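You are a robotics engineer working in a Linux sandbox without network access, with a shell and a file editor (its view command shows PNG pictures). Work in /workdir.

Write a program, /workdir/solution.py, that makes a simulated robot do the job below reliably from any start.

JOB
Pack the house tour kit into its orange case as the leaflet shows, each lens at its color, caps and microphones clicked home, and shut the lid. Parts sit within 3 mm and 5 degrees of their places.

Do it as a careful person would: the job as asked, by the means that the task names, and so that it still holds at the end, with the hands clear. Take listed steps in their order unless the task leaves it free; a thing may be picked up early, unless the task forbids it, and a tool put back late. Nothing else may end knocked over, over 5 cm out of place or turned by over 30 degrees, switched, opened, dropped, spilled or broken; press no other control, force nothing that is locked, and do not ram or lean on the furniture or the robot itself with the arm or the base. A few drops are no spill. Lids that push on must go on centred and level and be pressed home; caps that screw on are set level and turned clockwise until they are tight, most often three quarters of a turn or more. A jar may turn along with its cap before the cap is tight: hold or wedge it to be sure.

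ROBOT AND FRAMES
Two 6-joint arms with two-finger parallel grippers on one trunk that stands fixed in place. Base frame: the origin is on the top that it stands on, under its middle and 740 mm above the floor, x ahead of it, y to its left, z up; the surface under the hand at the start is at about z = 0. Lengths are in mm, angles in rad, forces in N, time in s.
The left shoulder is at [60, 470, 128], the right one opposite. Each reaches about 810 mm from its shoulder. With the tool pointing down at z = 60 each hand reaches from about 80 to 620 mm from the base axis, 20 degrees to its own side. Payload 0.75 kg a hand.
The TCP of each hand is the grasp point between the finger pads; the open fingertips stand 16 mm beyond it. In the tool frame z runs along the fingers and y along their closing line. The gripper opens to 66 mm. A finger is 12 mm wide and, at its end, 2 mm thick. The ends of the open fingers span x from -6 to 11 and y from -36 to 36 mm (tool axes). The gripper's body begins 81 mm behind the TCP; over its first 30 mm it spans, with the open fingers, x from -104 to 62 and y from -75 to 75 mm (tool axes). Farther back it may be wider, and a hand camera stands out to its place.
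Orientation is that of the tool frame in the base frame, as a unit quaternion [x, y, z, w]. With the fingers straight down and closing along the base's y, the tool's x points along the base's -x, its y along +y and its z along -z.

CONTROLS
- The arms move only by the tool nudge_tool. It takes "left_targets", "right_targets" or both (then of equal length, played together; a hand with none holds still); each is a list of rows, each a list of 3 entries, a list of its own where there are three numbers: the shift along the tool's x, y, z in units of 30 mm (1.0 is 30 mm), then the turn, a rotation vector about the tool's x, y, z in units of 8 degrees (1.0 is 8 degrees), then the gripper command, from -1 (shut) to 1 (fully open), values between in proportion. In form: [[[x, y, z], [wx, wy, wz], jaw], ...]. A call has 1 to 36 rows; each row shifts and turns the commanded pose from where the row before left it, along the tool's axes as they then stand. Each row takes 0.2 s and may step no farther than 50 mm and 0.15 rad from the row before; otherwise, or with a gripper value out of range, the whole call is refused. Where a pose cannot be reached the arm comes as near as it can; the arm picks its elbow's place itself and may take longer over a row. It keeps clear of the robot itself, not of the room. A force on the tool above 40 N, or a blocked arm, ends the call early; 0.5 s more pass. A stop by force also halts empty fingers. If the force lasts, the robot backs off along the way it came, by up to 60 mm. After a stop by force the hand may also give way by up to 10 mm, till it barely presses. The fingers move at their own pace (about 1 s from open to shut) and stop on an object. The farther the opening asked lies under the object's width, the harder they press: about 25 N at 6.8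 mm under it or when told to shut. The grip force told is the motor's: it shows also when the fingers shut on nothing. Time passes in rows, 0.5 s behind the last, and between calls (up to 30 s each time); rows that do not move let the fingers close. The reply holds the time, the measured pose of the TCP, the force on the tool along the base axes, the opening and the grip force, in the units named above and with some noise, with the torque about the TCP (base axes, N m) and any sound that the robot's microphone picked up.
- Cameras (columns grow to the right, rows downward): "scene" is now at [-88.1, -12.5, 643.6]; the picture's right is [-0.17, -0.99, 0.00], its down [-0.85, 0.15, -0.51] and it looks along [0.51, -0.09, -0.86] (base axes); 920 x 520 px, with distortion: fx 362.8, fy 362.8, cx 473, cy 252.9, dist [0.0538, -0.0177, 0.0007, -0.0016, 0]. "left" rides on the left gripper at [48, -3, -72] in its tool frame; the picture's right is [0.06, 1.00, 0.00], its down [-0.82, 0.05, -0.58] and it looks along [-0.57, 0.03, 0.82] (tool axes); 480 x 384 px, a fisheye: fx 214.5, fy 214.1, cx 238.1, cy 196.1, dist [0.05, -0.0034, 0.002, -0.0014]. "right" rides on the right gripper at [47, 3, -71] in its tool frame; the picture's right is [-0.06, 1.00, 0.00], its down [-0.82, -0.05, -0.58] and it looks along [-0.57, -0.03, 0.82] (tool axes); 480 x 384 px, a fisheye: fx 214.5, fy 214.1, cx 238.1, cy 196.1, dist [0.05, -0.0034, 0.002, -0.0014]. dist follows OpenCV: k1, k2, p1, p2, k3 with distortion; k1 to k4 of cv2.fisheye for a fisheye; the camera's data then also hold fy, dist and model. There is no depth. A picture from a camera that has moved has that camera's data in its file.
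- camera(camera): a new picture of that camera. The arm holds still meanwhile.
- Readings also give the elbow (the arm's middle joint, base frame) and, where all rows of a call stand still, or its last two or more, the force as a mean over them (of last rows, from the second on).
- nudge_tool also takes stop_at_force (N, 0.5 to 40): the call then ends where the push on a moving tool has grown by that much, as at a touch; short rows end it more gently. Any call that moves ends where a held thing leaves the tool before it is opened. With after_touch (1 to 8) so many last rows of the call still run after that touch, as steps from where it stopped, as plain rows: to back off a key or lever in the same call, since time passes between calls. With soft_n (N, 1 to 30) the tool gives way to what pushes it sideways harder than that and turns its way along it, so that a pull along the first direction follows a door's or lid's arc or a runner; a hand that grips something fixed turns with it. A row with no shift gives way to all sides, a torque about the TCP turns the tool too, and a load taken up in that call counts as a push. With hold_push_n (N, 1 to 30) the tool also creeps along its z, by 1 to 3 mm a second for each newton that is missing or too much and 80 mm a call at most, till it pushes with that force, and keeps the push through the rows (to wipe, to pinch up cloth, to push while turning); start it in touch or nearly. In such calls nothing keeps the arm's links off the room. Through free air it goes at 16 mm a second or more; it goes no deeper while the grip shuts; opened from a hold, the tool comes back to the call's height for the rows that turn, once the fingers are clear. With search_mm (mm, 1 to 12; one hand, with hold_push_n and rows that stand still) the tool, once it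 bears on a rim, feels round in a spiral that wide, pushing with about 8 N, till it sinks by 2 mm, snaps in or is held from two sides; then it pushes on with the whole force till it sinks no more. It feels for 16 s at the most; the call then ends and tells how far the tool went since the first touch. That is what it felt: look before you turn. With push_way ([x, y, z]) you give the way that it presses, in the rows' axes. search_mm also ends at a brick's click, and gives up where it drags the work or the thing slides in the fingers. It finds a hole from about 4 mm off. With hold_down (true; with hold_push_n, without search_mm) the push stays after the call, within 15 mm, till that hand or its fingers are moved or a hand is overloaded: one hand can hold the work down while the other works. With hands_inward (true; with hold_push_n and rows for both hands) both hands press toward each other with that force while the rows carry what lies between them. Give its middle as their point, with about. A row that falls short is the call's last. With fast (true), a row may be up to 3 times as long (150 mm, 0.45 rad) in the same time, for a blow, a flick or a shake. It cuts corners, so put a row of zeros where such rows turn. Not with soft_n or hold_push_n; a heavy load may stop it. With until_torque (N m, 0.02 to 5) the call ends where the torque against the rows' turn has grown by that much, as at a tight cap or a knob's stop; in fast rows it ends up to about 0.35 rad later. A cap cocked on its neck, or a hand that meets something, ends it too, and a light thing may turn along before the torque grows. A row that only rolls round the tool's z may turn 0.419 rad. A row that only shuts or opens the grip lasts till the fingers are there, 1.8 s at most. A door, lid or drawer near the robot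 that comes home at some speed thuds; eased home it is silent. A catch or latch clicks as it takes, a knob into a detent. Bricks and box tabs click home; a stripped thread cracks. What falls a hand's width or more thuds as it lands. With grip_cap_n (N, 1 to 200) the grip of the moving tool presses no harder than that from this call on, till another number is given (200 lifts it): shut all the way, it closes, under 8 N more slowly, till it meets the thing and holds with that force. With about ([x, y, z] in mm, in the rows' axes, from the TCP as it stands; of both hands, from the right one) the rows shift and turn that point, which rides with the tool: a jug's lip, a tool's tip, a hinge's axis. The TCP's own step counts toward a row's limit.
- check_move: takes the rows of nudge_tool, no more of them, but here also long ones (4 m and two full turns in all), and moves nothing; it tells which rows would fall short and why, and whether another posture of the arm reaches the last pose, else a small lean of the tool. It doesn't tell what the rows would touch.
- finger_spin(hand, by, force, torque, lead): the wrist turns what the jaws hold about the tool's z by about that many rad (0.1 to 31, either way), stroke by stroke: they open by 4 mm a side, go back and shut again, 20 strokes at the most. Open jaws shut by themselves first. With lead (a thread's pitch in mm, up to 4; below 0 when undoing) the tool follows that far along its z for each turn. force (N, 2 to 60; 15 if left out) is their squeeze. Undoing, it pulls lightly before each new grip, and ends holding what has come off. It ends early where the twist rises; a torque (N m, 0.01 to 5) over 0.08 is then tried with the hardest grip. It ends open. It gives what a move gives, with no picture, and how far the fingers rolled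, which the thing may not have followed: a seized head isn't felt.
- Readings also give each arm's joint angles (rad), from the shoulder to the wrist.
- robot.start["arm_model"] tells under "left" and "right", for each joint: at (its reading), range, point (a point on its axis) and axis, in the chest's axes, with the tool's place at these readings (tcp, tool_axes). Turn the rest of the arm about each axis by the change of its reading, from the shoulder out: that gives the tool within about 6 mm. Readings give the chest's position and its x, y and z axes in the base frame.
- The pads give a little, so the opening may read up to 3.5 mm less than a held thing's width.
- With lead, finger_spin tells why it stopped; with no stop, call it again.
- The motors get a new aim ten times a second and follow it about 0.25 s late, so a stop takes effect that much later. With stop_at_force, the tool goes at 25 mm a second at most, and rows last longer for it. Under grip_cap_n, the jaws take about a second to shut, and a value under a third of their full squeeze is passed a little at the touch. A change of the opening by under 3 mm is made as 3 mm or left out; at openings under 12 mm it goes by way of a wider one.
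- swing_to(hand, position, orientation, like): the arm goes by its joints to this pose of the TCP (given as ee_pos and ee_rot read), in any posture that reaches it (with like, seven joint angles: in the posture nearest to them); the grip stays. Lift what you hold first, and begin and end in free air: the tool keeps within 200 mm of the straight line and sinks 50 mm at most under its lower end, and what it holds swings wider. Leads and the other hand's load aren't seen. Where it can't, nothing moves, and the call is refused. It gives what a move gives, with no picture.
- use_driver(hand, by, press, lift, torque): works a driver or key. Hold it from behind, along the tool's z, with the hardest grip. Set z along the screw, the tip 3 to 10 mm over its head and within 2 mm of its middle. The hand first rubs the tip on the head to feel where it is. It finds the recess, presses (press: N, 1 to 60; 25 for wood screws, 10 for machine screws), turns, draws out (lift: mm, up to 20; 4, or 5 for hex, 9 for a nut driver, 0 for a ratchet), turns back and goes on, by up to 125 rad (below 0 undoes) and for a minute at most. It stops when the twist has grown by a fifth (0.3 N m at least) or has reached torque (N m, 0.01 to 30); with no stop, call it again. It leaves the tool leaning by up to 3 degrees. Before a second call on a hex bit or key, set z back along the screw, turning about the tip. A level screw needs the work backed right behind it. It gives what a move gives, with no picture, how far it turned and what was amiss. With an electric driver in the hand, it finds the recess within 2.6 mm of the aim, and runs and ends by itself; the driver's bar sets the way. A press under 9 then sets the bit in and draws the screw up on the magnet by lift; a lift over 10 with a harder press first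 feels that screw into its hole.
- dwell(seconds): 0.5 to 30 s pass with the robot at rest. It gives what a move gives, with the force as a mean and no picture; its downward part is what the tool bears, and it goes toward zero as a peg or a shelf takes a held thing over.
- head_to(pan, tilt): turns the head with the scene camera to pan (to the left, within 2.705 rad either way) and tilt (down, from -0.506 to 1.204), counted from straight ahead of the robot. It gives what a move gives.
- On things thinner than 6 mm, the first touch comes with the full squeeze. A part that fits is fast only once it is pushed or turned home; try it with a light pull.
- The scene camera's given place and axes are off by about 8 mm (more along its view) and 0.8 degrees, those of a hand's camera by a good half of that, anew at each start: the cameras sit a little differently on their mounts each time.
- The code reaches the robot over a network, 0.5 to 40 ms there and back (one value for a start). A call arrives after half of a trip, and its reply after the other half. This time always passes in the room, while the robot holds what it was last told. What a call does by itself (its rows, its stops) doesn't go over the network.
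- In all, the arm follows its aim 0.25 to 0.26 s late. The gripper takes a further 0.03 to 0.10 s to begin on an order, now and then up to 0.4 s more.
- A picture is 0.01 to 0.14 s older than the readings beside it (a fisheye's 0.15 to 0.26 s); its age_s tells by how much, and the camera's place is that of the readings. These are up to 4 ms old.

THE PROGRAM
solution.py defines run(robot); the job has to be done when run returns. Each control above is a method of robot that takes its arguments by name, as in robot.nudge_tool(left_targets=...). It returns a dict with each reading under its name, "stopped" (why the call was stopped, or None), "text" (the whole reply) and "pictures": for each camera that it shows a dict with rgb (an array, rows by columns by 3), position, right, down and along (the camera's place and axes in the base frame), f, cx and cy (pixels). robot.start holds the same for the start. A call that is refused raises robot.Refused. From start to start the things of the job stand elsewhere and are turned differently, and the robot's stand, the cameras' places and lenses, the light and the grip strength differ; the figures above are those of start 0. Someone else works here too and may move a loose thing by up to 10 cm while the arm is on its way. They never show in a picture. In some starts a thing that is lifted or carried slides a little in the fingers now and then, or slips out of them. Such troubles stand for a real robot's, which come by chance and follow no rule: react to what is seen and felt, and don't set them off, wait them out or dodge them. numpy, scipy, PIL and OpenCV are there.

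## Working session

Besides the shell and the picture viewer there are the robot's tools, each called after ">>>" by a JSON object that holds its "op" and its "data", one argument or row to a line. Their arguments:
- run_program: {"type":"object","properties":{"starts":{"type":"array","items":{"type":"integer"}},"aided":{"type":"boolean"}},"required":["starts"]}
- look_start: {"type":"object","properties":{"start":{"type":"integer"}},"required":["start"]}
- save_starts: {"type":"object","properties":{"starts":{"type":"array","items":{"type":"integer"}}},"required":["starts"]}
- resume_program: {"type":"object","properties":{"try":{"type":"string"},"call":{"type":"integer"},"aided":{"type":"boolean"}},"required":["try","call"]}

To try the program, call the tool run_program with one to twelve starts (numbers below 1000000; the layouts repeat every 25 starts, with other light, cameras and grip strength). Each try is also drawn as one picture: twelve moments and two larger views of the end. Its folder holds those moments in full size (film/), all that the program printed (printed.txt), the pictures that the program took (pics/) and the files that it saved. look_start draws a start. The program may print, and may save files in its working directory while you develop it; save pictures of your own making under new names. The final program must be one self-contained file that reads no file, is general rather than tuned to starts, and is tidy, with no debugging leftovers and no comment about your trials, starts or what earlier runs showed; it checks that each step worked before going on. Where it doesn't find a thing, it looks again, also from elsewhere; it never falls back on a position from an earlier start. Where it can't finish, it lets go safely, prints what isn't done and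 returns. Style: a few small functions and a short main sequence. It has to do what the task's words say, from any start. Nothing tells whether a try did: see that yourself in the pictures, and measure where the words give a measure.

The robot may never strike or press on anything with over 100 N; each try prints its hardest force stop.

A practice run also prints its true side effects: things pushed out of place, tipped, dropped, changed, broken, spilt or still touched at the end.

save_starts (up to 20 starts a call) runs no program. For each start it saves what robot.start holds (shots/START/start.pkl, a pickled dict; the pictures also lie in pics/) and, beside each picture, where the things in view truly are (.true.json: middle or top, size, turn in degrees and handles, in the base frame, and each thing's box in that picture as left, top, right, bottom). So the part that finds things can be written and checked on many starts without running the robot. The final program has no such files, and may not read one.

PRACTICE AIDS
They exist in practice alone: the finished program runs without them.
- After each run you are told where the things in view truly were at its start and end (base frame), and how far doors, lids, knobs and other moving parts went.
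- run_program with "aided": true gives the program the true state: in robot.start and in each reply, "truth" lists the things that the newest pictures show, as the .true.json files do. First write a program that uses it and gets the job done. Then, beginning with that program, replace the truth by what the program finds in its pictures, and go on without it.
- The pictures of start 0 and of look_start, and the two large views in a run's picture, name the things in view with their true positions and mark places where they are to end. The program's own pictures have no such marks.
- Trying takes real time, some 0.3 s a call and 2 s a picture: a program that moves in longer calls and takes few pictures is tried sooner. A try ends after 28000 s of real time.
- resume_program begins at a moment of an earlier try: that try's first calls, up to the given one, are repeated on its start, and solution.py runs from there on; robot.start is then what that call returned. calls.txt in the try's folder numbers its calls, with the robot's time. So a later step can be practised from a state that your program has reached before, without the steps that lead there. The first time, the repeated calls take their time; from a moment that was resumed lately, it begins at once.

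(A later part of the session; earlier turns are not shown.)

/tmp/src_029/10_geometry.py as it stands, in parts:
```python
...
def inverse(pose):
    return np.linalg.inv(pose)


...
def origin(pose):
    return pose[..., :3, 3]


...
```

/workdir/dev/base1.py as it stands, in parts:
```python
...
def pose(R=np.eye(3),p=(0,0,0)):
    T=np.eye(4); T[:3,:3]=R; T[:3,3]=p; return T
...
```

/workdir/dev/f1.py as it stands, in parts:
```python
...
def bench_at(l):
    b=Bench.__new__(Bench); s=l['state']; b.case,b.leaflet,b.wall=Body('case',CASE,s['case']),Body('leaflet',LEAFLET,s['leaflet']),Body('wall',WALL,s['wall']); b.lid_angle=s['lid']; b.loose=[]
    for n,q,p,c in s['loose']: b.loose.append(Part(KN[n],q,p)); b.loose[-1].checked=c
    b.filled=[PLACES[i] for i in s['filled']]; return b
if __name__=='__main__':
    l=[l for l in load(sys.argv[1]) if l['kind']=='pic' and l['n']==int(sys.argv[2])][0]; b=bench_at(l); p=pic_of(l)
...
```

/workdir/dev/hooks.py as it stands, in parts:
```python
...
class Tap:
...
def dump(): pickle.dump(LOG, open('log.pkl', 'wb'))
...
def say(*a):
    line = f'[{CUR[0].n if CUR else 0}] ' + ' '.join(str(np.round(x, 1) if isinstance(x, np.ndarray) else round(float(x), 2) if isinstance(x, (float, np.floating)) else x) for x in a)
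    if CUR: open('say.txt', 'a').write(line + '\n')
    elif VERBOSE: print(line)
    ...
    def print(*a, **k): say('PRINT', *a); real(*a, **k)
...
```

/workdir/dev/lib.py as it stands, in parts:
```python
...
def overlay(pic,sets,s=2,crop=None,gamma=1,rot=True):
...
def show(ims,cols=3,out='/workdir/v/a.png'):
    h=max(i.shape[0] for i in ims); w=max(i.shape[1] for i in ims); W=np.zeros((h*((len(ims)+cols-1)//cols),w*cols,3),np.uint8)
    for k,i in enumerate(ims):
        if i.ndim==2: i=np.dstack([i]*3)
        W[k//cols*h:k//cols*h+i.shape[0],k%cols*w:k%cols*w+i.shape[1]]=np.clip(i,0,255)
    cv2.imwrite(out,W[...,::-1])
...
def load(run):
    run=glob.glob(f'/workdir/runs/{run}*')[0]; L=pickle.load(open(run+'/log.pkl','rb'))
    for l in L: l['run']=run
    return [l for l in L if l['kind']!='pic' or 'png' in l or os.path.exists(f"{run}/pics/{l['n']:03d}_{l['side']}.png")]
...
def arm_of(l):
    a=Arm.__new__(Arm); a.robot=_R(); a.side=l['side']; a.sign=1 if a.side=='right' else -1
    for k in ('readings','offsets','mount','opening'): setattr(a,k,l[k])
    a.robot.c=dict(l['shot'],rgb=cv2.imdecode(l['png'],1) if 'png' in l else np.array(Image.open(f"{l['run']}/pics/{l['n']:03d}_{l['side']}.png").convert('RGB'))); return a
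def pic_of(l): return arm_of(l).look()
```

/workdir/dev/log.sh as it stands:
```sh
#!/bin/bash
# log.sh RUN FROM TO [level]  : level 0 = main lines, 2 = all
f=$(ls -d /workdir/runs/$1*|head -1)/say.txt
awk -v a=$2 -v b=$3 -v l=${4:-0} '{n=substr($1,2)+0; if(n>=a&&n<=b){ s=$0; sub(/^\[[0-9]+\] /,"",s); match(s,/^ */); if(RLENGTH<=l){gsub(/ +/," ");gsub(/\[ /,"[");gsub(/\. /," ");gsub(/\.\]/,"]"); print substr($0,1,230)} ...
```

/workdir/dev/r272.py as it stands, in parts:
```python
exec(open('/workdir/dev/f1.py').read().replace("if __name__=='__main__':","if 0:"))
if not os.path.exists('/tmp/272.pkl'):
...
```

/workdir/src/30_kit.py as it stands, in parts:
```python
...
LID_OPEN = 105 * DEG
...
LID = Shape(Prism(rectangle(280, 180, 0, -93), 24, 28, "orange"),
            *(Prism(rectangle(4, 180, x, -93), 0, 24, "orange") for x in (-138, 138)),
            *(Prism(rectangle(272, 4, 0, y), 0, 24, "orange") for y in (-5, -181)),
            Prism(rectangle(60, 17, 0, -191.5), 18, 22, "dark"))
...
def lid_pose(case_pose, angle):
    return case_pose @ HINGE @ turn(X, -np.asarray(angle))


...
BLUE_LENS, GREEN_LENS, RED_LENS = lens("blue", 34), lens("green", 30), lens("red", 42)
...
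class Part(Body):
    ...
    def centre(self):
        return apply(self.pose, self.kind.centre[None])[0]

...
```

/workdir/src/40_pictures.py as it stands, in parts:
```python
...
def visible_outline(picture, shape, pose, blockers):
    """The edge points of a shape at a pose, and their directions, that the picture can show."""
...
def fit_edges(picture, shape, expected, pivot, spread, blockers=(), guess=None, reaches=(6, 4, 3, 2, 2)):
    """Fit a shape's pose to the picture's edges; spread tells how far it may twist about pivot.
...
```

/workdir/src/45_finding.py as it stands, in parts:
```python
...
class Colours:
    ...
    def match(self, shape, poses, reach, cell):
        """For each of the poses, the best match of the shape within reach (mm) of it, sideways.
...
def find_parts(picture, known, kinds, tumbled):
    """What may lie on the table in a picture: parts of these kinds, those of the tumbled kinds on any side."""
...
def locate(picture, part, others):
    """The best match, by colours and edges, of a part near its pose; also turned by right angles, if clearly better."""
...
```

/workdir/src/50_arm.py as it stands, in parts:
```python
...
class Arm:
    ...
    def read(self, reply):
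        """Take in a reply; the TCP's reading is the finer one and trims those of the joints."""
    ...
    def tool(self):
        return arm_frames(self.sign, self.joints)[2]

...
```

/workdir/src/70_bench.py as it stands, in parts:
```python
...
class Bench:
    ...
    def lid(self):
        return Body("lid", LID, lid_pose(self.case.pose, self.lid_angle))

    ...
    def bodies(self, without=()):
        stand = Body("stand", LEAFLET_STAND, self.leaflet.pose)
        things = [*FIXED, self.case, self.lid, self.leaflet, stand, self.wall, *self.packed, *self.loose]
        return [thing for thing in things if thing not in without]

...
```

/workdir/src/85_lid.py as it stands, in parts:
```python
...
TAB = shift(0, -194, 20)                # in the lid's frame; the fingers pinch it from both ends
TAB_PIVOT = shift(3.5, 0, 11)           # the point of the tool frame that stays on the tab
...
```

```bash
cd /workdir; cat src/40_pictures*; cat > dev/lid283.py <<'E'
exec(open('/workdir/dev/all.py').read())
ims=[]
for run,ns in (('031_start283',(673,687)),):
  L=[l for l in load(run) if l['kind']=='pic' and l['n'] in ns]
  for l in L:
    p=pic_of(l); C=l['state']['case']; lid=lid_pose(C,LID_OPEN)
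    seen,share=fit_edges(p, LID, lid, lid @ TAB, (4, 4, 4, 0.01, 0.01, 0.01), reaches=(8, 6, 4, 3, 2))
    print(share,origin(inverse(lid@TAB)@seen@TAB), origin(inverse(lid@TAB)@arm_of(l).tool@TAB_PIVOT),(inverse(C)@arm_of(l).tool)[:3,:3])
    ims.append(overlay(p,[visible_outline(p,LID,seen,[])[0]],s=3,crop=(origin(lid@TAB),130),gamma=.7))
show(ims,2)
E
OMP_NUM_THREADS=1 python3 dev/lid283.py
```

```text
# ---------------------------------------------------------------- pictures

class Picture:
    """A camera's picture with the camera's pose; blind marks the pixels that tell nothing."""

    def __init__(self, shot, pose=None):
        self.rgb = np.asarray(shot["rgb"], np.float32)
        self.focus = np.array([shot["f"], shot["fy"]])
        self.centre = np.array([shot["cx"], shot["cy"]])
        self.dist = np.asarray(shot["dist"], float)
        self.fisheye = shot["model"] == "fisheye"
        self.pose = pose
        if pose is None:
            self.pose = shift(*shot["position"])
            axes = np.c_[shot["right"], shot["down"], shot["along"]]
            self.pose[:3, :3] = Rotation.from_matrix(axes).as_matrix()
        self.smooth = cv2.GaussianBlur(self.rgb, (0, 0), 0.7)
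        self.blind = np.zeros(self.rgb.shape[:2], np.uint8)
        self.blind[:3] = self.blind[-3:] = self.blind[:, :3] = self.blind[:, -3:] = 1
        if self.fisheye:
            rows, columns = np.indices(self.blind.shape)
            self.blind[np.hypot(columns - columns.mean(), rows - rows.mean()) > 235] = 1

    @property
    def eye(self):
        return origin(self.pose)

    def project(self, points):
        x, y, z = np.moveaxis((points - self.eye) @ self.pose[:3, :3], -1, 0)
        k = self.dist
        if self.fisheye:
            radius = np.hypot(x, y) + 1e-9
            angle = np.arctan2(radius, z)
            scale = angle * np.polyval([k[3], k[2], k[1], k[0], 1], np.minimum(angle, 1.5) ** 2) / radius
            return np.stack([x * scale, y * scale], -1) * self.focus + self.centre
        x, y = x / np.maximum(z, 1), y / np.maximum(z, 1)
        square = np.minimum(x * x + y * y, 4)
        scale = np.polyval([k[4], k[1], k[0], 1], square) + 2 * (k[2] * y + k[3] * x)
        return np.stack([x * scale + k[3] * square, y * scale + k[2] * square], -1) * self.focus + self.centre

    def far_points(self, pixels):
        """Points on the pixels' lines of sight: where these meet the table, or 2 m off."""
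        undistort = cv2.fisheye.undistortPoints if self.fisheye else cv2.undistortPoints
        scaled = (np.reshape(pixels, (-1, 1, 2)) - self.centre) / self.focus
        sight = unit(rotate(self.pose, at_height(undistort(scaled, np.eye(3), self.dist)[:, 0], 1)))
        return self.eye + sight * self.eye[Z] / np.maximum(-sight[:, Z:], self.eye[Z] / 2000)

    def covered(self, bodies, margin):
        """The pixels that are blind or that show one of the bodies, grown by margin."""
        height, width = self.blind.shape
        points = self.far_points(grid(np.arange(1, height, 3), np.arange(1, width, 3))[:, ::-1])
        hidden = np.any([np.zeros(len(points))] + [body.hides(points, self.eye, margin) for body in bodies], 0)
        hidden = hidden.reshape((height + 1) // 3, -1).astype(np.uint8)
        return cv2.resize(hidden, (width, height), interpolation=cv2.INTER_NEAREST) | self.blind

    def lookup(self, image, pixels):
        column, row = np.moveaxis(np.rint(pixels).astype(int), -1, 0)
        return image[row.clip(0, image.shape[0] - 1), column.clip(0, image.shape[1] - 1)]

    def sees(self, points):
        return self.lookup(self.blind, self.project(points)) == 0

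    def across(self, points, along):
        """The pixels of edge points and the picture's direction across the edge at each."""
        pixels = self.project(points)
        return pixels, unit(self.project(points + 0.2 * along) - pixels)[..., ::-1] * (1, -1)

    def contrast(self, points, along, masked=True):
        """How plainly the picture shows edges at the points: a mean along the last axis."""
        soft = cv2.GaussianBlur(np.log(self.rgb + 10), (0, 0), 1.5)
        counted = 1 - self.blind[..., None] * masked
        soft_x, soft_y = cv2.Sobel(soft, -1, 1, 0) * counted, cv2.Sobel(soft, -1, 0, 1) * counted
        pixels, normal = self.across(points, along)
        slope = self.lookup(soft_x, pixels) * normal[..., :1] + self.lookup(soft_y, pixels) * normal[..., 1:]
        return np.sqrt(np.minimum(length(slope), 1.0)).mean(-1)

    def nearest_edges(self, points, along, reach):
        """The picture's edges within reach (pixels) of edge points: pixels, normals, strengths."""
        pixels, normal = self.across(points, along)
        offsets = np.arange(-reach - 1, reach + 1.01, 0.5)
        profile = 0
        for aside in (-1, 0, 1):
            line = (pixels + aside * normal[:, ::-1] * (1, -1))[:, None] + offsets[:, None] * normal[:, None]
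            profile += cv2.remap(self.smooth, line.astype(np.float32), None, cv2.INTER_CUBIC) / 3
        slope = length(profile[:, 2:] - profile[:, :-2])
        before, here, after = slope[:, :-2], slope[:, 1:-1], slope[:, 2:]
        offsets = offsets[2:-2]
        merit = ((here >= before) & (here >= after)) * np.sqrt(here) * np.exp(-0.5 * (offsets / reach) ** 2)
        best = np.arange(len(pixels)), merit.argmax(1)
        between = (before - after)[best] / np.minimum((before - 2 * here + after)[best], -1e-6) / 4
        found = pixels + (offsets[best[1]] + between.clip(-0.25, 0.25))[:, None] * normal
        return found, normal, here[best] * (merit[best] > 0)


def visible_outline(picture, shape, pose, blockers):
    """The edge points of a shape at a pose, and their directions, that the picture can show."""
    points, along = shape.outline(origin(inverse(pose) @ picture.pose))
    points, along = apply(pose, points), rotate(pose, along)
    shown = picture.sees(points)
    for blocker in blockers:
        shown[shown] = ~blocker.hides(points[shown], picture.eye)
    return points[shown], along[shown]


def search_edges(picture, shape, pose, pivot, twists, blockers=()):
    """Among the twists of the pose about pivot, the pose whose edges show best."""
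    points, along = visible_outline(picture, shape, pose, blockers)
    if len(points) < 12:
        return pose
    every = slice(None, None, 1 + len(points) // 160)
    moves = pivot @ twist(twists) @ inverse(pivot)
    contrasts = [picture.contrast(apply(some, points[every]), rotate(some, along[every]))
                 for some in np.array_split(moves, 1 + len(moves) // 2000)]
    return moves[np.concatenate(contrasts).argmax()] @ pose


def fit_edges(picture, shape, expected, pivot, spread, blockers=(), guess=None, reaches=(6, 4, 3, 2, 2)):
    """Fit a shape's pose to the picture's edges; spread tells how far it may twist about pivot.

    Gives the pose and the share of its visible edges that the picture bears out.
    """
    back = inverse(pivot)
    pose = expected if guess is None else guess
    six = untwist(back @ pose @ inverse(expected) @ pivot)
    for reach in reaches:
        points, along = visible_outline(picture, shape, pose, blockers)
        if len(points) < 12:
            return expected, 0.0
        found, normal, strength = picture.nearest_edges(points, along, reach)
        local = apply(back @ expected @ inverse(pose), points)
        weight = length(along) * np.minimum(strength / 8, 1) * min(1, (60 / len(points)) ** 0.5)

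        def gaps(six):
            return dot(picture.project(apply(pivot @ twist(six), local)) - found, normal)

        six = solve(lambda six: gaps(six) * weight * 6 / reach, spread, six, 1.5 * weight + 1e-6, 3)
        pose = pivot @ twist(six) @ back @ expected
    return pose, np.average((abs(gaps(six)) < 0.8) & (strength > 3), weights=length(along))
0.5940594059431488 [ 0.79 -1.91 -0.68] [ -0.57 -24.69  -1.58] [[ 0.    1.    0.  ]
 [ 0.97 -0.    0.26]
 [ 0.26  0.   -0.97]]
0.2368421052615925 [-1.22  1.19 -0.98] [ -8.51 -19.24  -5.68] [[-0.01  1.    0.01]
 [ 0.93  0.01  0.38]
 [ 0.38  0.01 -0.93]]
```

View /workdir/v/a.png

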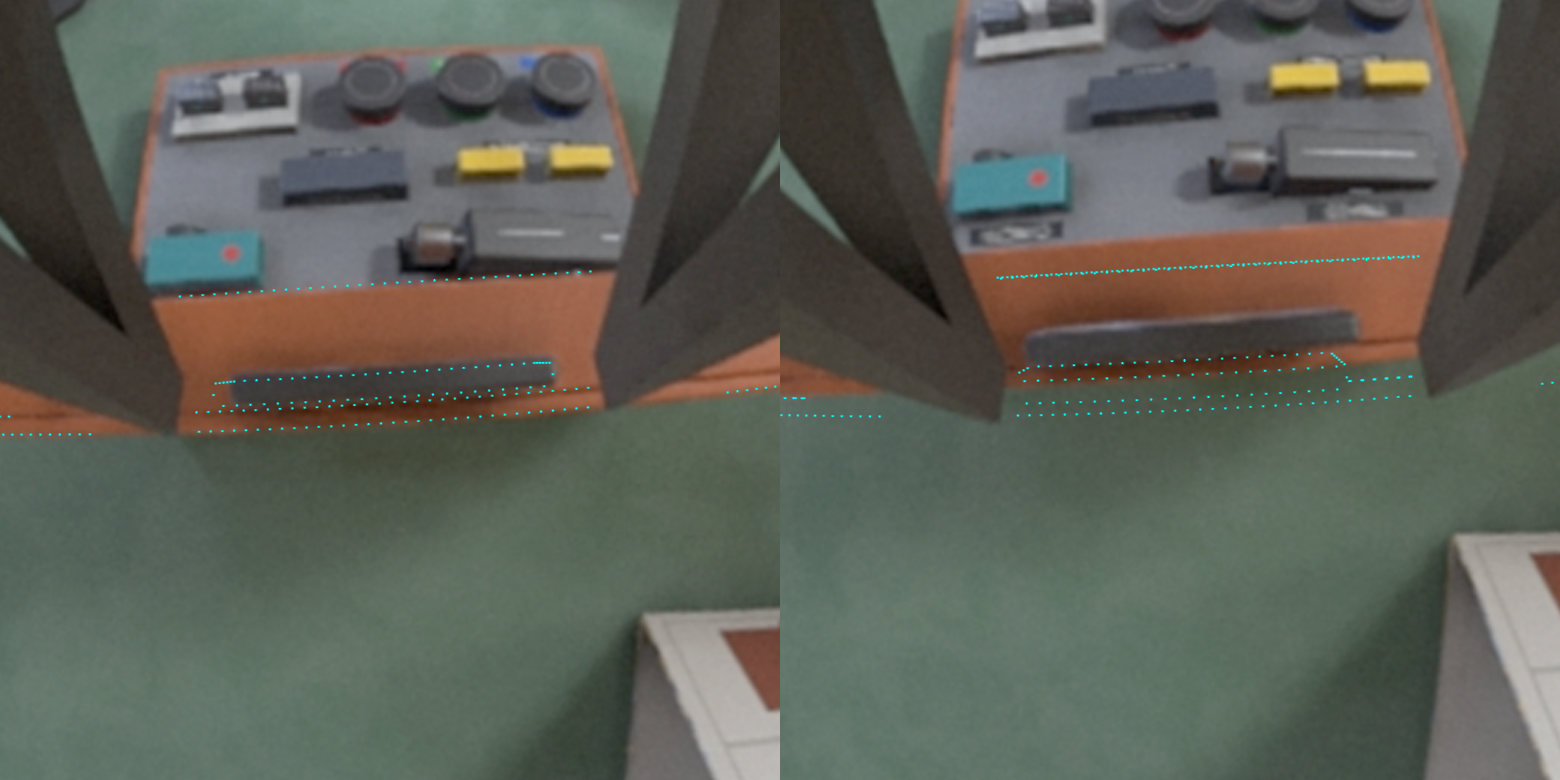

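```bash
cd /workdir; grep -h lowest runs/03[01]*/say.txt | awk '{print $3}' | sort | uniq -c; dev/log.sh 031_start285 449 760 0 | grep -v -E "OFFER|IN " | cut -c1-200 | head -110
```

```text
     22 3
[449] SITS 0.97 [-2.9 0.1 -2.8] T -0.2 0.2 z0.0 yaw 0 tilt 0
[449] MOVE blue lens left 34.0 packs 30 854.3
[453] examine 0.86 0.8 E -0 1 -1 y0
[461] grip 34.0 32.6 [-0.2 1 0.3 0.3 -0.3 0.1]
[463] HEARD heard: thud | stopped in row 6 (left hand): the held thing left the tool; the commanded pose is now the measured one
[463] PRINT Setback: the left arm was stopped: stopped in row 6 (left hand): the held thing left the tool; the commanded pose is now the measured one.
[468] survey 0.89 [-0.5 -0.1 0.3 -0 0.2 0.2]
[468] stock 8 [('blue lens', 0.82, 'E -1 5 0 y0 TILT')]
[471] stock 8 [('cap', 0.82, 'E!blue lens -6 -2 -11 y0 TILT')]
[471] inspected cap 0.84 E!blue lens -6 -2 -11 y0 TILT
[477] stray 0.28 [-59.1 6.4 68 ] [0 0 -1] E!camera battery 0 7 37 y0 TILT
[480] stray 0.28 [-58.2 10.4 63.8] [-0.1 -0.2 -1 ] E!camera battery 3 9 33 y0 TILT
[482] survey 0.89 [-0.2 0.3 -0.6 0.1 0.1 0.1]
[482] stock 9 []
[482] search [390 60 12]
[485] stock 9 []
[485] search [570 30 12]
[488] stock 9 []
[488] search [390 -150 12]
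[490] REACH left hand out of reach, approached as far as the arm can: row 22 (row 22: the arm can't take that pose from this posture; short by 10.0 mm and 0.017 rad) [13.2 -46.4 82.9 3.6 113.5 32.6]
[490] PRINT Setback: the left arm fell short.
[494] survey 0.89 [-0.2 0.3 -0.6 0.1 0.1 0.1]
[494] stock 9 []
[500] stray 0.28 [74.3 -78.1 53 ] [0 -1 0] E!video light -22 -95 22 y0 TILT
[503] stray 0.11 [-82.9 -85.1 52.8] [0 -1 0] E!camera battery -46 -76 21 y0 TILT
[506] stray 0.08 [100.8 -49.8 37 ] [0 -1 0] E!tour camera -62 -70 6 y0 TILT
[508] survey 0.89 [-0.6 -0.1 0.6 -0 0.3 0 ]
[508] stock 9 []
[508] search [360 90 12]
[511] stock 9 []
[511] search [570 30 12]
[514] stock 9 []
[514] search [450 -90 12]
[518] stock 9 []
[518] search [420 270 12]
[522] stock 9 []
[522] search [330 60 12]
[522] search [390 0 12]
[522] search [300 -240 12]
[526] stock 9 []
[526] search [-30 90 12]
[530] stock 9 []
[530] search [210 -510 12]
[534] stock 9 []
[534] search [210 510 12]
[538] stock 9 []
[538] search [0 -300 12]
[542] stock 9 []
[542] search [30 -120 12]
[545] stock 9 []
[545] search [420 -480 12]
[548] stock 9 []
[548] PRINT Setback: no blue lens is to be found.
[552] survey 0.89 [-0.6 -0.1 0.6 -0 0.3 0 ]
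[552] stock 9 []
[558] stray 0.19 [-28.2 25.6 60.7] [0 0 -1] E!folded tripod 5 -38 27 y0 TILT
[561] stray 0.16 [3.8 -45.1 36 ] [-0 -0.1 1 ] E!video light -49 -22 -7 y0
[564] stray 0.13 [3.7 -45.2 36 ] [0 -0.1 1 ] E!video light -49 -22 -6 y0
[566] survey 0.89 [-0.6 -0.3 -0.6 -0.1 0.1 -0 ]
[566] stock 9 []
[566] search [360 90 12]
[569] stock 9 []
[569] search [570 30 12]
[573] stock 9 []
[573] search [450 210 12]
[577] stock 9 []
[577] search [450 -90 12]
[581] stock 9 []
[581] search [270 150 12]
[585] stock 9 []
[585] search [330 60 12]
[585] search [390 0 12]
[585] search [300 -240 12]
[589] stock 9 []
[589] search [0 -300 12]
[592] stock 9 []
[592] search [0 120 12]
[596] stock 9 []
[596] search [60 -120 12]
[600] stock 9 []
[600] search [270 -480 12]
[603] stock 9 []
[603] search [300 480 12]
[607] stock 9 []
[607] PRINT Setback: no blue lens is to be found.
[611] survey 0.89 [-0.6 -0.2 -0.6 -0.1 0.1 -0 ]
[611] stock 9 []
[617] stray 0.51 [25.2 12.2 75 ] [0.3 0.6 -0.7] E!video light 6 5 44 y0 TILT
[620] stray 0.33 [88.1 -41.4 44.3] [0.4 -0.1 -0.9] E!video light 13 -77 13 y0 TILT
[623] stray 0.21 [87.6 -43.3 43.1] [0.4 0.2 -0.9] E!video light 11 -78 13 y0 TILT
[625] survey 0.89 [0.8 -0.1 -0.2 0.1 0.2 0 ]
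[625] stock 9 []
[625] search [360 90 12]
[628] stock 9 []
[628] search [570 30 12]
[631] stock 9 []
[631] search [450 -90 12]
[635] stock 9 []
[635] search [420 270 12]
[639] stock 9 []
[639] search [330 60 12]
[639] search [300 -240 12]
[643] stock 9 []
[643] search [0 -300 12]
[646] stock 9 []
[646] search [0 120 12]
[649] stock 9 []
[649] search [90 -90 12]
[652] stock 9 []
[652] search [270 -480 12]
```

```bash
cd /workdir; cat dev/f1.py | head -30; cat > dev/r285.py <<'E'
exec(open('/workdir/dev/f1.py').read().replace("if __name__=='__main__':","if 0:"))
if not os.path.exists('/tmp/285.pkl'):
    L=[l for l in load('031_start285') if l['kind']=='pic' and 440<l['n']<620]; pickle.dump(L,open('/tmp/285.pkl','wb'))
L=pickle.load(open('/tmp/285.pkl','rb'))
l=[l for l in L if l['n']==471][0]; b=bench_at(l); p=pic_of(l)
print([(q.name,q.centre.round()) for q in b.loose])
t=[q for q in b.loose if q.kind is BLUE_LENS][0]
print(locate(p,t,b.bodies([t]))[0], t.pose)
parts=find_parts(p,b.bodies([t]),list({pl.kind for pl in b.empty}),[BLUE_LENS])
print([(q.name,round(q.quality,2),q.centre.round(),q.pose[2,:3]) for q in parts])
show([overlay(p,[visible_outline(p,t.shape,t.pose,[])[0]],s=2)],1)
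E
OMP_NUM_THREADS=1 python3 dev/r285.py
```

```text
exec(open('/workdir/dev/all.py').read())
KN={k.name:k for k in KINDS}
def bench_at(l):
    b=Bench.__new__(Bench); s=l['state']; b.case,b.leaflet,b.wall=Body('case',CASE,s['case']),Body('leaflet',LEAFLET,s['leaflet']),Body('wall',WALL,s['wall']); b.lid_angle=s['lid']; b.loose=[]
    for n,q,p,c in s['loose']: b.loose.append(Part(KN[n],q,p)); b.loose[-1].checked=c
    b.filled=[PLACES[i] for i in s['filled']]; return b
if __name__=='__main__':
    l=[l for l in load(sys.argv[1]) if l['kind']=='pic' and l['n']==int(sys.argv[2])][0]; b=bench_at(l); p=pic_of(l)
    T=[t for t in l['truth'] if t['name']=='video light'][0]; tp=part_pose(T)
    part=min(b.loose,key=lambda q:length(q.centre-T['centre'])); print(part.name,part.quality,part.centre,T); b.loose.remove(part)
    c=Colours(p,b.bodies(),5).within_table()
    for k in (LIGHT,TRIPOD): print(k.name,[round(float(m.quality),2) for m in c.match(k.shape,poses_at(k,k.rests[0],np.array(T['centre'])),30,2.5)[:3]])
    print(c.refine(LIGHT.shape,tp,9,1.5).quality, c.blobs())
    show([overlay(p,[visible_outline(p,LIGHT.shape,tp,[])[0]],s=1.5),overlay(p,[],s=1.5)*0+cv2.resize(np.dstack([length(c.excess)*600*c.open]*3),None,fx=1.5,fy=1.5)[::-1,::-1]],2)
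[('green lens', array([226., 279.,  14.])), ('microphone', array([ 109., -350.,    7.])), ('microphone', array([ 190., -422.,    7.])), ('red lens', array([210., 207.,  20.])), ('charger', array([ 445., -280.,   14.])), ('cap', array([247., 398.,   6.])), ('cap', array([287., 184.,   6.])), ('cap', array([322., 275.,   6.])), ('blue lens', array([ 84., 304.,  17.]))]
0.8236995307656572 [[  1.     0.     0.    83.84]
 [  0.    -1.    -0.   303.85]
 [  0.     0.    -1.    34.  ]
 [  0.     0.     0.     1.  ]]
[('cap', np.float64(0.82), array([ 79., 297.,   6.]), array([0., 0., 1.])), ('blue lens', np.float64(0.78), array([ 82., 302.,  17.]), array([ 0.,  0., -1.]))]
```

View /workdir/v/a.png

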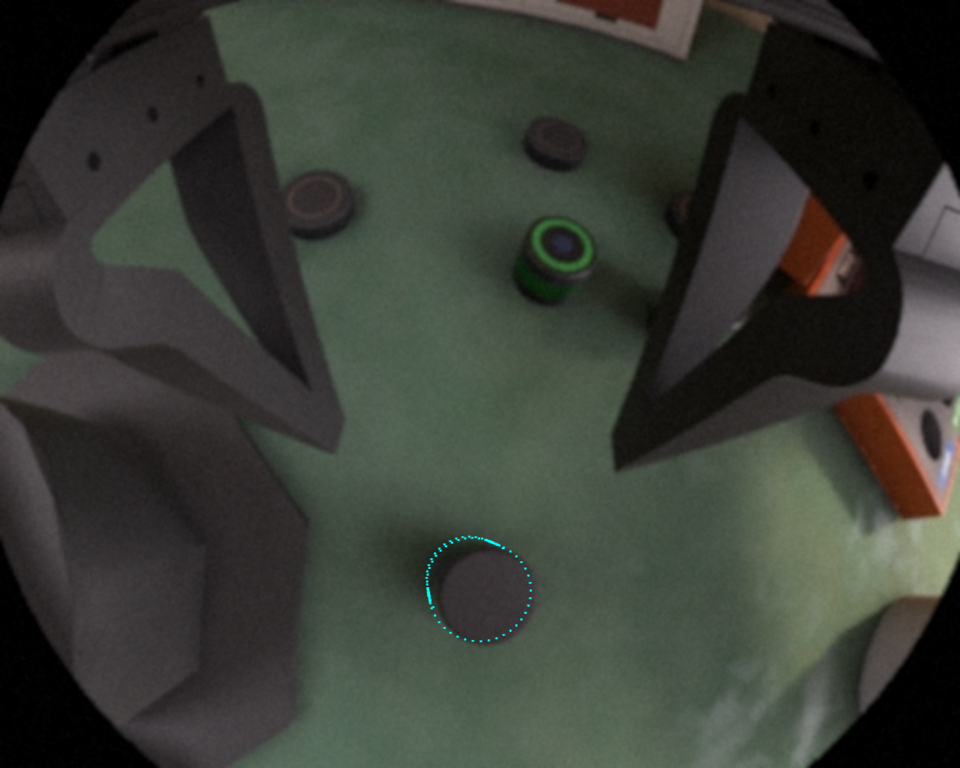

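```bash
cd /workdir; cat > dev/rep.py <<'E'
import glob,re,collections
for f in sorted(glob.glob('/workdir/runs/02[6-9]*/say.txt')+glob.glob('/workdir/runs/03*/say.txt')):
    seq=[];last=0;out=[]
    for line in open(f):
        m=re.match(r'\[(\d+)\] (.*)',line)
        if not m: continue
        n,s=int(m[1]),m[2]
        if s.startswith('PRINT Setback'): seq.append(re.sub(r'stopped in row \d+ \(\w+ hand\): ','',s[15:])[:48])
        if s.startswith('PRINT FAILED') or s.startswith('PRINT Not done'):
            out.append(('FAIL',len(seq),n-last,collections.Counter(seq).most_common(1))); seq=[];last=n
        if s.startswith('BOTTOM'):
            if len(seq)>=3: out.append(('ok',len(seq),n-last,collections.Counter(seq).most_common(1)))
            seq=[];last=n
    if out: print(f.split('/')[-2],out[:4])
E
python3 dev/rep.py | cut -c1-330; cat /tmp/plantest.txt | cut -c1-160 | tail -40
```

```text
028_start209 [('FAIL', 8, 154, [('no hand can get at the battery.', 7)])]
029_start227 [('FAIL', 3, 36, [('the light does not go home.', 3)]), ('ok', 3, 196, [('forced drop.', 1)]), ('ok', 3, 294, [('forced drop.', 1)]), ('FAIL', 4, 49, [('the left arm was stopped: the force on the tool ', 4)])]
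029_start231 [('ok', 3, 349, [('the tripod does not go in.', 2)]), ('ok', 3, 375, [('the microphone does not go in.', 2)])]
029_start232 [('FAIL', 5, 148, [('the grip missed the camera.', 3)]), ('ok', 4, 118, [('no hand has a view of the case.', 3)]), ('FAIL', 4, 102, [('the lid does not click shut.', 4)])]
029_start236 [('ok', 4, 283, [('the left arm was stopped: the held thing left th', 3)])]
029_start237 [('FAIL', 5, 249, [('forced drop.', 1)])]
029_start238 [('FAIL', 5, 172, [('the grip missed the camera.', 3)]), ('FAIL', 5, 214, [('no battery is to be found.', 3)]), ('ok', 3, 217, [('forced drop.', 1)]), ('FAIL', 5, 245, [('no cap is to be found.', 5)])]
029_start241 [('ok', 4, 234, [('no hand has a view of the case.', 2)])]
029_start243 [('FAIL', 5, 173, [('forced drop.', 1)]), ('FAIL', 5, 234, [('no green lens is to be found.', 3)]), ('FAIL', 4, 84, [('the lid does not click shut.', 4)])]
029_start245 [('FAIL', 5, 157, [('the cap is not where it was seen.', 3)]), ('FAIL', 5, 523, [('the charger does not go in.', 5)])]
029_start247 [('FAIL', 5, 261, [('no red lens is to be found.', 4)])]
029_start248 [('ok', 3, 272, [('the battery is not where it was seen.', 1)])]
030_start272 [('FAIL', 14, 1597, [('the cap was only moved about.', 14)]), ('FAIL', 14, 1556, [('the cap was only moved about.', 14)])]
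031_start279 [('ok', 3, 162, [('the right arm was stopped: the force on the tool', 2)])]
031_start283 [('FAIL', 4, 39, [('no hand can swing the lid.', 2)])]
031_start285 [('ok', 3, 243, [('no camera is to be found.', 1)]), ('FAIL', 10, 485, [('no blue lens is to be found.', 7)]), ('ok', 7, 142, [('no free way for the left arm.', 5)])]
36  lidh 4  16 s
37  lidh 4  23 s
38  mic[ -37 -199]:h40R55>55FETCH(roll 0 op 48 room 0.6)R30>60R15>15 lidh 8  69 s
35  tri[434 169]:SLIDE(25,-25,-15 r28 h40>[2. 3.])L0>0 cam[512 -49]:SLIDE(50,-25,-30 r28 h40>[4. 3.])L30>30R15>15 bat[  29 -330]:h40R45>45FETCH(roll 11 op 51 ro
40  lidh 5  16 s
39  lig[583 -43]:h40R50>50FETCH(roll 0 op 39 room 0.9)R0>0 lidh 4  63 s
42  lidh 4  12 s
41  lidh 3  19 s
43  lidh 4  15 s
45  bat[488 111]:SLIDE(150,0,-15 r22 h40>[2. 2.])L15>15 lidh 3  58 s
46  lidh 13  16 s
44  blu[ 62 251]:SLIDE(25,-75,45 l22 h40>[3. 2.])L30>30 red[ 27 117]:SLIDE(-50,-50,0 l22 h14>[5. 2.])L45>45L15>15 mic[  -6 -302]:h40R50>50FETCH(roll 0 op 48 roo
48  lidh 4  16 s
49  lidh 4  19 s
50  lidh 4  15 s
51  cha[ 587 -124]:h40R20>20FETCH(roll 14 op 58 room 1.5)R0>0 lidh 4  159 s
52  lidh 4  87 s
47  bat[  55 -323]:h40R20>20FETCH(roll 14 op 31 room 2.8)R15>15 cap[212 107]:SLIDE(25,-100,0 r22 h12>[3. 2.])L30>30R30>30 cha[ 547 -126]:SLIDE(25,-100,-30 r22 h
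53  cap[311 156]:SLIDE(50,-50,-30 l22 h40>[3. 2.])L0>0 lidh 5  438 s
54  cap[358 127]:SLIDE(100,0,-45 r22 h14>[3. 3.])L0>0 mic[  43 -310]:h40R30>30FETCH(roll 0 op 43 room 1.7)R0>0R45>45R30>30 lidh 12  427 s
55  lidh 5  32 s
56  lidh 4  25 s
58  lidh 3  24 s
57  lidh 4  34 s
59  cam[516 -76]:h40R50>50FETCH(roll 0 op 66 room 0.8)R0>0 lidh 4  38 s
60  cam[540 -62]:SLIDE(-50,-75,45 r28 h40>[3. 3.])R15>15R30>30 lidh 3  62 s
61  lidh 4  31 s
62  lidh 4  51 s
63  mic[   8 -317]:h40R50>50FETCH(roll 0 op 51 room 0.9)R45>45R15>15 lidh 8  116 s
64  lig[ 589 -100]:h40R30>30FETCH(roll 14 op 50 room 1.9)R0>0 lidh 4  84 s
66  lidh 3  27 s
67  bat[ 519 -127]:SLIDE(0,-75,-15 r22 h40>[2. 1.])R30>30 lidh 4  26 s
68  lidh 4  23 s
65  bat[560 -35]:SLIDE(-50,0,45 l22 h40>[3. 1.])R30>30 cap[477 141]:SLIDE(125,-50,-45 l22 h40>[3. 2.])L0>0 lidh 4  118 s
69  blu[126 289]:SLIDE(75,-25,30 l22 h40>[2. 2.])L15>15 lidh 2  74 s
71  lidh 13  16 s
70  cam[553 -48]:SLIDE(-25,-25,-15 l28 h40>[3. 3.])R30>30R0>0 bat[485  44]:SLIDE(75,-25,-30 l22 h40>[2. 1.])L15>15 lidh 4  140 s
73  cam[ 493 -169]:SLIDE(-50,-25,30 l28 h40>[3. 3.])R0>0 lidh 4  52 s
72  bat[  41 -287]:h40R40>40FETCH(roll 0 op 35 room 3.0)R15>15 cap[241 106]:SLIDE(25,-100,0 r22 h12>[3. 2.])L30>30R30>30 lidh 2  162 s
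74  cap[347 150]:SLIDE(-25,-100,-0 r22 h12>[3. 3.])L30>30R30>30 lidh 3  136 s
```

```bash
cd /workdir; cat dev/plantest.py | head -40; grep -i -E "fail|setback|no hand|stuck|loop|!" /tmp/plantest.txt | cut -c1-300; dev/log.sh 031_start285 900 1150 0 | grep -v -E "OFFER|IN |stock" | cut -c1-200 | grep -B12 -A14 "no free way" | head -70
```

```text
exec(open('/workdir/dev/all.py').read())
def jitter(b,rng):
    for p in b.loose:
        others=Obstacles(b.bodies([p]),-np.inf); B=np.pad(p.shape.edges[::3,:3],((0,0),(0,1)))
        for _ in range(50):
            c=shift(*p.centre[:2]); T=shift(*rng.uniform(-70,70,2))@c@turn(Z,rng.uniform(0,6.3))@inverse(c)@p.pose; q=apply(T,p.kind.centre[None])[0][:2]
            if others.gaps(T[None],B).min()>14 and 108<length(q)<605 and q[0]>-40 and length(abs(q)-(0,470)-(60,0))>123 and abs(q[1])<480: p.pose=T; break
def test(n):
    b=bench_of(n%25); out=''; t0=time.time()
    if n>=25: jitter(b,np.random.default_rng(n))
    for a in b.arms: a.readings=PARKED.copy()
    for pl in PLACES:
        ps=[p for p in b.loose if p.kind is pl.kind]
        if ps:
            p=ps[0]; o_=' '+p.name[:3]+str(p.centre[:2].round().astype(int))+':'; odd=False
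            try:
                for k in range(5):
                    h=hardships(b,(p,pl)).max(); plan=roomier_spot(b,(p,pl))
                    if plan:
                        d=untwist(inverse(b.case.pose)@plan[0][-1]); b.case.pose=plan[0][-1]; [setattr(a,'readings',PARKED.copy()) for a in b.arms]; plan[1].readings=plan[1].joints_for(shift(z=HOVER)@b.case.pose@plan[2]); o_+=f'SLIDE({d[0]:.0f},{d[1]:.0f},{d[5]/DEG:.0f} {plan[1].side[0]}{plan[3]:.0f} h{h:.0f}>{hardships(b,(p,pl)).round()})'; odd=True
                    elif h>11: o_+=f'h{h:.0f}'; odd=True
                    m=next_move(b,p,pl); end=b.case.pose@m.target if m.packs else m.target; a=m.arm; T=p.pose@m.grip
                    o_+=f'{a.side[0].upper()}{lean_of(T)/DEG:.0f}>{lean_of(end@m.grip)/DEG:.0f}'
                    if m.hover<HOVER: o_+=f'FETCH(roll {np.arcsin(abs(T[Z,Y]))/DEG:.0f} op {m.opening:.0f} room {b.obstacles(a).room(a,a.joints_for(T[None]),np.array([m.opening]))[0]:.1f})'; odd=True
                    if k>2: odd=True
                    a.opening=m.opening
                    for T,held in ((shift(z=m.hover)@p.pose@m.grip,None),(shift(z=HOVER if not m.packs else pl.depth+30)@end@m.grip,p)):
                        a.held=held; a.hold=inverse(m.grip); o=b.arms[a is b.arms[0]]; o.readings=PARKED.copy(); g=a.joints_for(T)
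                        try: find_way(a,g,b.obstacles(a,[held]),20)
                        except Setback: o_+='(NOWAY)'; odd=True
                        a.readings=g
                    a.held=None; p.pose=end
                    if m.packs: break
                else: o_+='FAIL loops'
            except Setback as e: o_+='FAIL '+str(e); odd=True
            b.loose.remove(p); out+=o_*odd
        b.filled.append(pl)
    low=next((l for l in (3,10,17,25,35,50,70) if np.isfinite(lid_sweep(b,np.linspace(LID_OPEN,l*DEG,22))[0])),'FAIL'); out+=f' lidh {hardships(b,LID)[0]:.0f}'
    print(n,out,'' if low==3 else f'lid {low}',round(time.time()-t0),'s',flush=True)
if __name__=='__main__':
[969] examine 0.87 1.1 E -1 3 -2 y0
[976] grip 34.0 32.3 [-0.3 -0.3 0.3 0.2 -0.1 -0.1]
[1002] BOTTOM -2.4 False T 0.7 -0.1 z0.0 yaw 0 tilt 0
[1005] SITS 0.85 [0.5 0.4 -3.9] T 0.7 -0.1 z0.0 yaw 0 tilt 0
[1005] SLIDE [-0 25 0 -0 -0 -29.8] right 22.0
[1032] slid [-1.2 -10.4 -0.6 0.2 0 22.4]
[1032] MOVE cap left 38.8 packs 45 2484.1
[1036] examine 0.69 0.8 E -1 4 0 y0
[1042] grip 38.8 37.4 [-0.1 -0.3 0.5 -0 -0.1 -0 ]
[1043] narrow way 20
[1043] narrow way 14
[1043] narrow way 8
[1043] PRINT Setback: no free way for the left arm.
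[1045] narrow way 35
[1045] narrow way 14
[1045] narrow way 8
[1045] PRINT Setback: no free way for the left arm.
[1047] narrow way 35
[1047] narrow way 14
[1047] narrow way 8
[1047] PRINT Setback: no free way for the left arm.
[1049] narrow way 35
[1049] narrow way 14
[1049] narrow way 8
[1049] PRINT Setback: no free way for the left arm.
[1051] narrow way 35
[1051] narrow way 14
[1051] narrow way 8
[1051] PRINT Setback: no free way for the left arm.
[1056] survey 0.86 [-0.6 -0.5 -0.3 -0.1 0 0.5]
[1062] put down [0.2 1.7 9.7]
[1064] MOVE cap left 38.8 packs 15 2548.1
[1067] examine 0.81 0.5 E -2 4 0 y0
[1074] grip 38.8 37.4 [-1 -0.2 -0.2 -0.3 0.3 0.1]
[1076] PRINT Setback: the left arm was stopped: stopped in row 14 (left hand): the force on the tool passed its limit at 40 N (the readings are from after the stop); the commanded pose is now the meas
[1081] survey 0.86 [-0.4 -0.5 -0.3 -0.1 0 0.5]
[1089] put down [-0.3 -0.3 -0.7]
[1091] MOVE cap left 38.8 packs 30 2590.7
[1094] examine 0.86 6.8 E!blue lens -3 4 -11 y0 TILT
[1101] grip 38.8 32.3 [1.1 1 0.6 0.1 0 0.3]
[1103] PRINT Setback: the grip missed the cap.
[1107] survey 0.86 [-0.4 -0.4 -0.3 -0.1 0 0.5]
[1107] MOVE cap left 38.8 packs 15 2611.7
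```

```bash
cd /workdir; grep -H -E "\] (SLIDE|slid) " runs/02[5-9]*/say.txt runs/03*/say.txt | sed 's#runs/##; s#/say.txt##' | tr -s ' ' | paste - - | cut -c1-190 | head -50
```

```text
025_start126:[578] SLIDE [-75. -25. 0. -0. -0. 29.8] right 73.0	025_start129:[69] SLIDE [-25. 0. 0. -0. -0. 14.9] left 67.0
025_start129:[93] slid [-4.2 0.1 0.4 0. -0. -9.1]	025_start133:[220] SLIDE [ 25. -75. 0. -0. -0. 29.8] right 73.0
025_start134:[96] SLIDE [-50. -25. -0. 0. -0. -14.9] right 67.0	025_start134:[119] slid [ 1.1 3.7 1.6 -0.5 0.2 -2. ]
025_start135:[99] SLIDE [ -50. -125. 0. 0. -0. 0.] right 67.0	025_start140:[273] SLIDE [-25. -50. 0. -0. -0. 29.8] right 73.0
025_start142:[211] SLIDE [-25. 0. 0. 0. -0. 14.9] right 73.0	025_start144:[323] SLIDE [ 50. -50. 0. -0. 0. 29.8] left 73.0
025_start144:[456] SLIDE [ 50. -50. 0. 0. 0. 14.9] right 73.0	025_start144:[481] slid [-14.4 42.4 -1.4 0.3 0.2 -5.4]
025_start144:[505] SLIDE [ -0. -100. 0. 0. 0. -44.8] right 73.0	025_start144:[534] slid [-30. -13.2 1.7 0. 0. 7. ]
028_start201:[444] SLIDE [-75. -25. 0. 0. -0. 29.8] right 22.0	028_start201:[471] slid [ 22.2 15.8 -0. 0.1 0.1 -12.6]
028_start203:[454] SLIDE [ 25. -50. 0. 0. -0. -29.8] left 22.0	028_start203:[480] slid [ 2.1 -2.4 -0.4 -0. 0.2 11. ]
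028_start203:[510] SLIDE [ 50. -0. 0. -0. 0. -29.8] right 22.0	028_start204:[73] SLIDE [-25. 0. -0. -0. -0. 14.9] right 28.0
028_start204:[94] SLIDE [-25. 0. 0. 0. 0. 14.9] right 28.0	028_start204:[113] SLIDE [-0. 25. 0. 0. 0. 29.8] left 28.0
028_start204:[139] slid [11.3 2.8 0.6 0.3 0.1 -6.3]	028_start204:[832] SLIDE [-0. 75. 0. 0. -0. 14.9] left 22.0
028_start204:[860] slid [-4.1 -6.9 0.6 0.5 0.1 -1. ]	028_start208:[245] SLIDE [ 25. -75. 0. -0. -0. 29.8] right 22.0
028_start208:[271] slid [ 3.9 5. -0.2 0.1 0.1 -9.3]	028_start209:[131] SLIDE [-50. -25. 0. -0. 0. -14.9] right 28.0
028_start209:[158] slid [ -3.1 -12.1 0.6 -0.3 -0.2 -0.5]	028_start209:[807] SLIDE [-0. 25. 0. -0. 0. 14.9] right 22.0
028_start209:[833] slid [-3.1 -0.4 -0.2 0.3 -0.2 -7.1]	028_start210:[86] SLIDE [-25. -75. 0. -0. 0. 44.8] right 28.0
028_start210:[114] slid [ 2.3 -0.8 -0.1 0.2 -0.1 -6. ]	028_start215:[202] SLIDE [-25. -50. 0. -0. -0. 29.8] right 22.0
028_start215:[227] slid [ 8.7 10.6 0. 0.5 0. -15.4]	028_start215:[437] SLIDE [ 50. 25. 0. 0. -0. -14.9] right 22.0
028_start215:[465] slid [-11.7 -23.6 0.2 0.1 -0.1 9.5]	028_start217:[186] SLIDE [-25. 0. 0. 0. -0. 14.9] right 22.0
028_start217:[213] slid [10.3 9.9 -0.3 -0. -0. -8.7]	028_start219:[370] SLIDE [ 50. -50. 0. 0. -0. 29.8] left 22.0
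028_start219:[398] slid [ -4.3 2.5 0.4 0.1 0.2 -12.2]	029_start238:[635] SLIDE [25. 25. 0. -0. -0. 0.] right 22.0
029_start238:[660] slid [ 0.4 -3.7 0. 0.1 0.2 2.6]	029_start245:[239] SLIDE [125. -25. 0. -0. 0. -29.8] right 22.0
029_start245:[266] slid [-1.8 -3.5 0.8 0. -0. 8.4]	029_start246:[1146] SLIDE [-25. 50. -0. -0. -0. 44.8] right 22.0
029_start246:[1172] slid [ 9.9 8.7 0.8 0.2 -0.3 -19.6]	029_start247:[710] SLIDE [ 50. -75. 0. 0. 0. -0.] right 22.0
029_start247:[737] slid [-1.5 -1.7 0.8 -0.2 -0.2 0.3]	030_start270:[251] SLIDE [150. 0. 0. 0. -0. -14.9] right 22.0
030_start270:[278] slid [-0.5 -2.5 -0.3 -0.1 0.1 4.2]	030_start271:[618] SLIDE [-25. 50. -0. -0. 0. 44.8] right 22.0
030_start271:[644] slid [ 7.7 10.3 0.5 0. -0.1 -24.1]	030_start272:[363] SLIDE [ 25. -100. 0. 0. 0. -0.] right 22.0
030_start272:[392] slid [-8. 5.2 0.4 -0.2 -0.3 -0.5]	030_start274:[567] SLIDE [ 0. -75. -0. 0. 0. -14.9] right 22.0
030_start274:[593] slid [-3. 1.6 0.9 0.1 -0.1 0.4]	031_start271:[581] SLIDE [-25. 50. 0. -0. -0. 44.8] right 22.0
031_start272:[433] SLIDE [ 25. -100. 0. 0. 0. 14.9] right 22.0	031_start272:[461] slid [-5.9 8.9 0.1 0.1 -0. -7.3]
031_start272:[518] SLIDE [25. -0. -0. 0. 0. 14.9] right 22.0	031_start272:[546] slid [-1.6 8.1 0.5 0.1 -0.2 -9.4]
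031_start272:[598] SLIDE [-0. 25. 0. 0. -0. 14.9] right 22.0	031_start272:[626] slid [ 2.2 -1. -0.4 0.2 -0. -5.5]
031_start278:[465] SLIDE [ 0. -25. -0. -0. -0. -29.8] left 22.0	031_start278:[492] slid [ 3.7 -6.6 -0.1 -0. 0.1 14.6]
031_start279:[75] SLIDE [-25. -0. 0. -0. 0. 14.9] right 28.0	031_start279:[103] slid [ 13.7 5.1 0.4 -0.2 -0.1 -13. ]
031_start283:[212] SLIDE [ 25. -75. -0. 0. 0. 29.8] right 22.0	031_start283:[239] slid [ 1.1 7.7 0.8 0. 0.3 -13.6]
031_start284:[98] SLIDE [ 0. -50. -0. 0. 0. 14.9] right 28.0	031_start284:[124] slid [ 0.1 -1.8 1.9 -0.2 0.4 -1.1]
031_start285:[181] SLIDE [-25. -75. 0. 0. 0. 44.8] right 28.0	031_start285:[209] slid [ 5.2 -1.3 0.3 0.1 -0.1 -10.7]
031_start285:[1005] SLIDE [ -0. 25. 0. -0. -0. -29.8] right 22.0	031_start285:[1032] slid [ -1.2 -10.4 -0.6 0.2 0. 22.4]
031_start290:[191] SLIDE [-25. -50. 0. -0. -0. 29.8] right 22.0	031_start290:[218] slid [ 5. 9. -0.2 -0. 0.1 -14. ]
031_start290:[436] SLIDE [ 50. 25. 0. 0. 0. -14.9] right 22.0	031_start290:[463] slid [-11.8 -22.5 0.8 0.3 -0.1 8.8]
```

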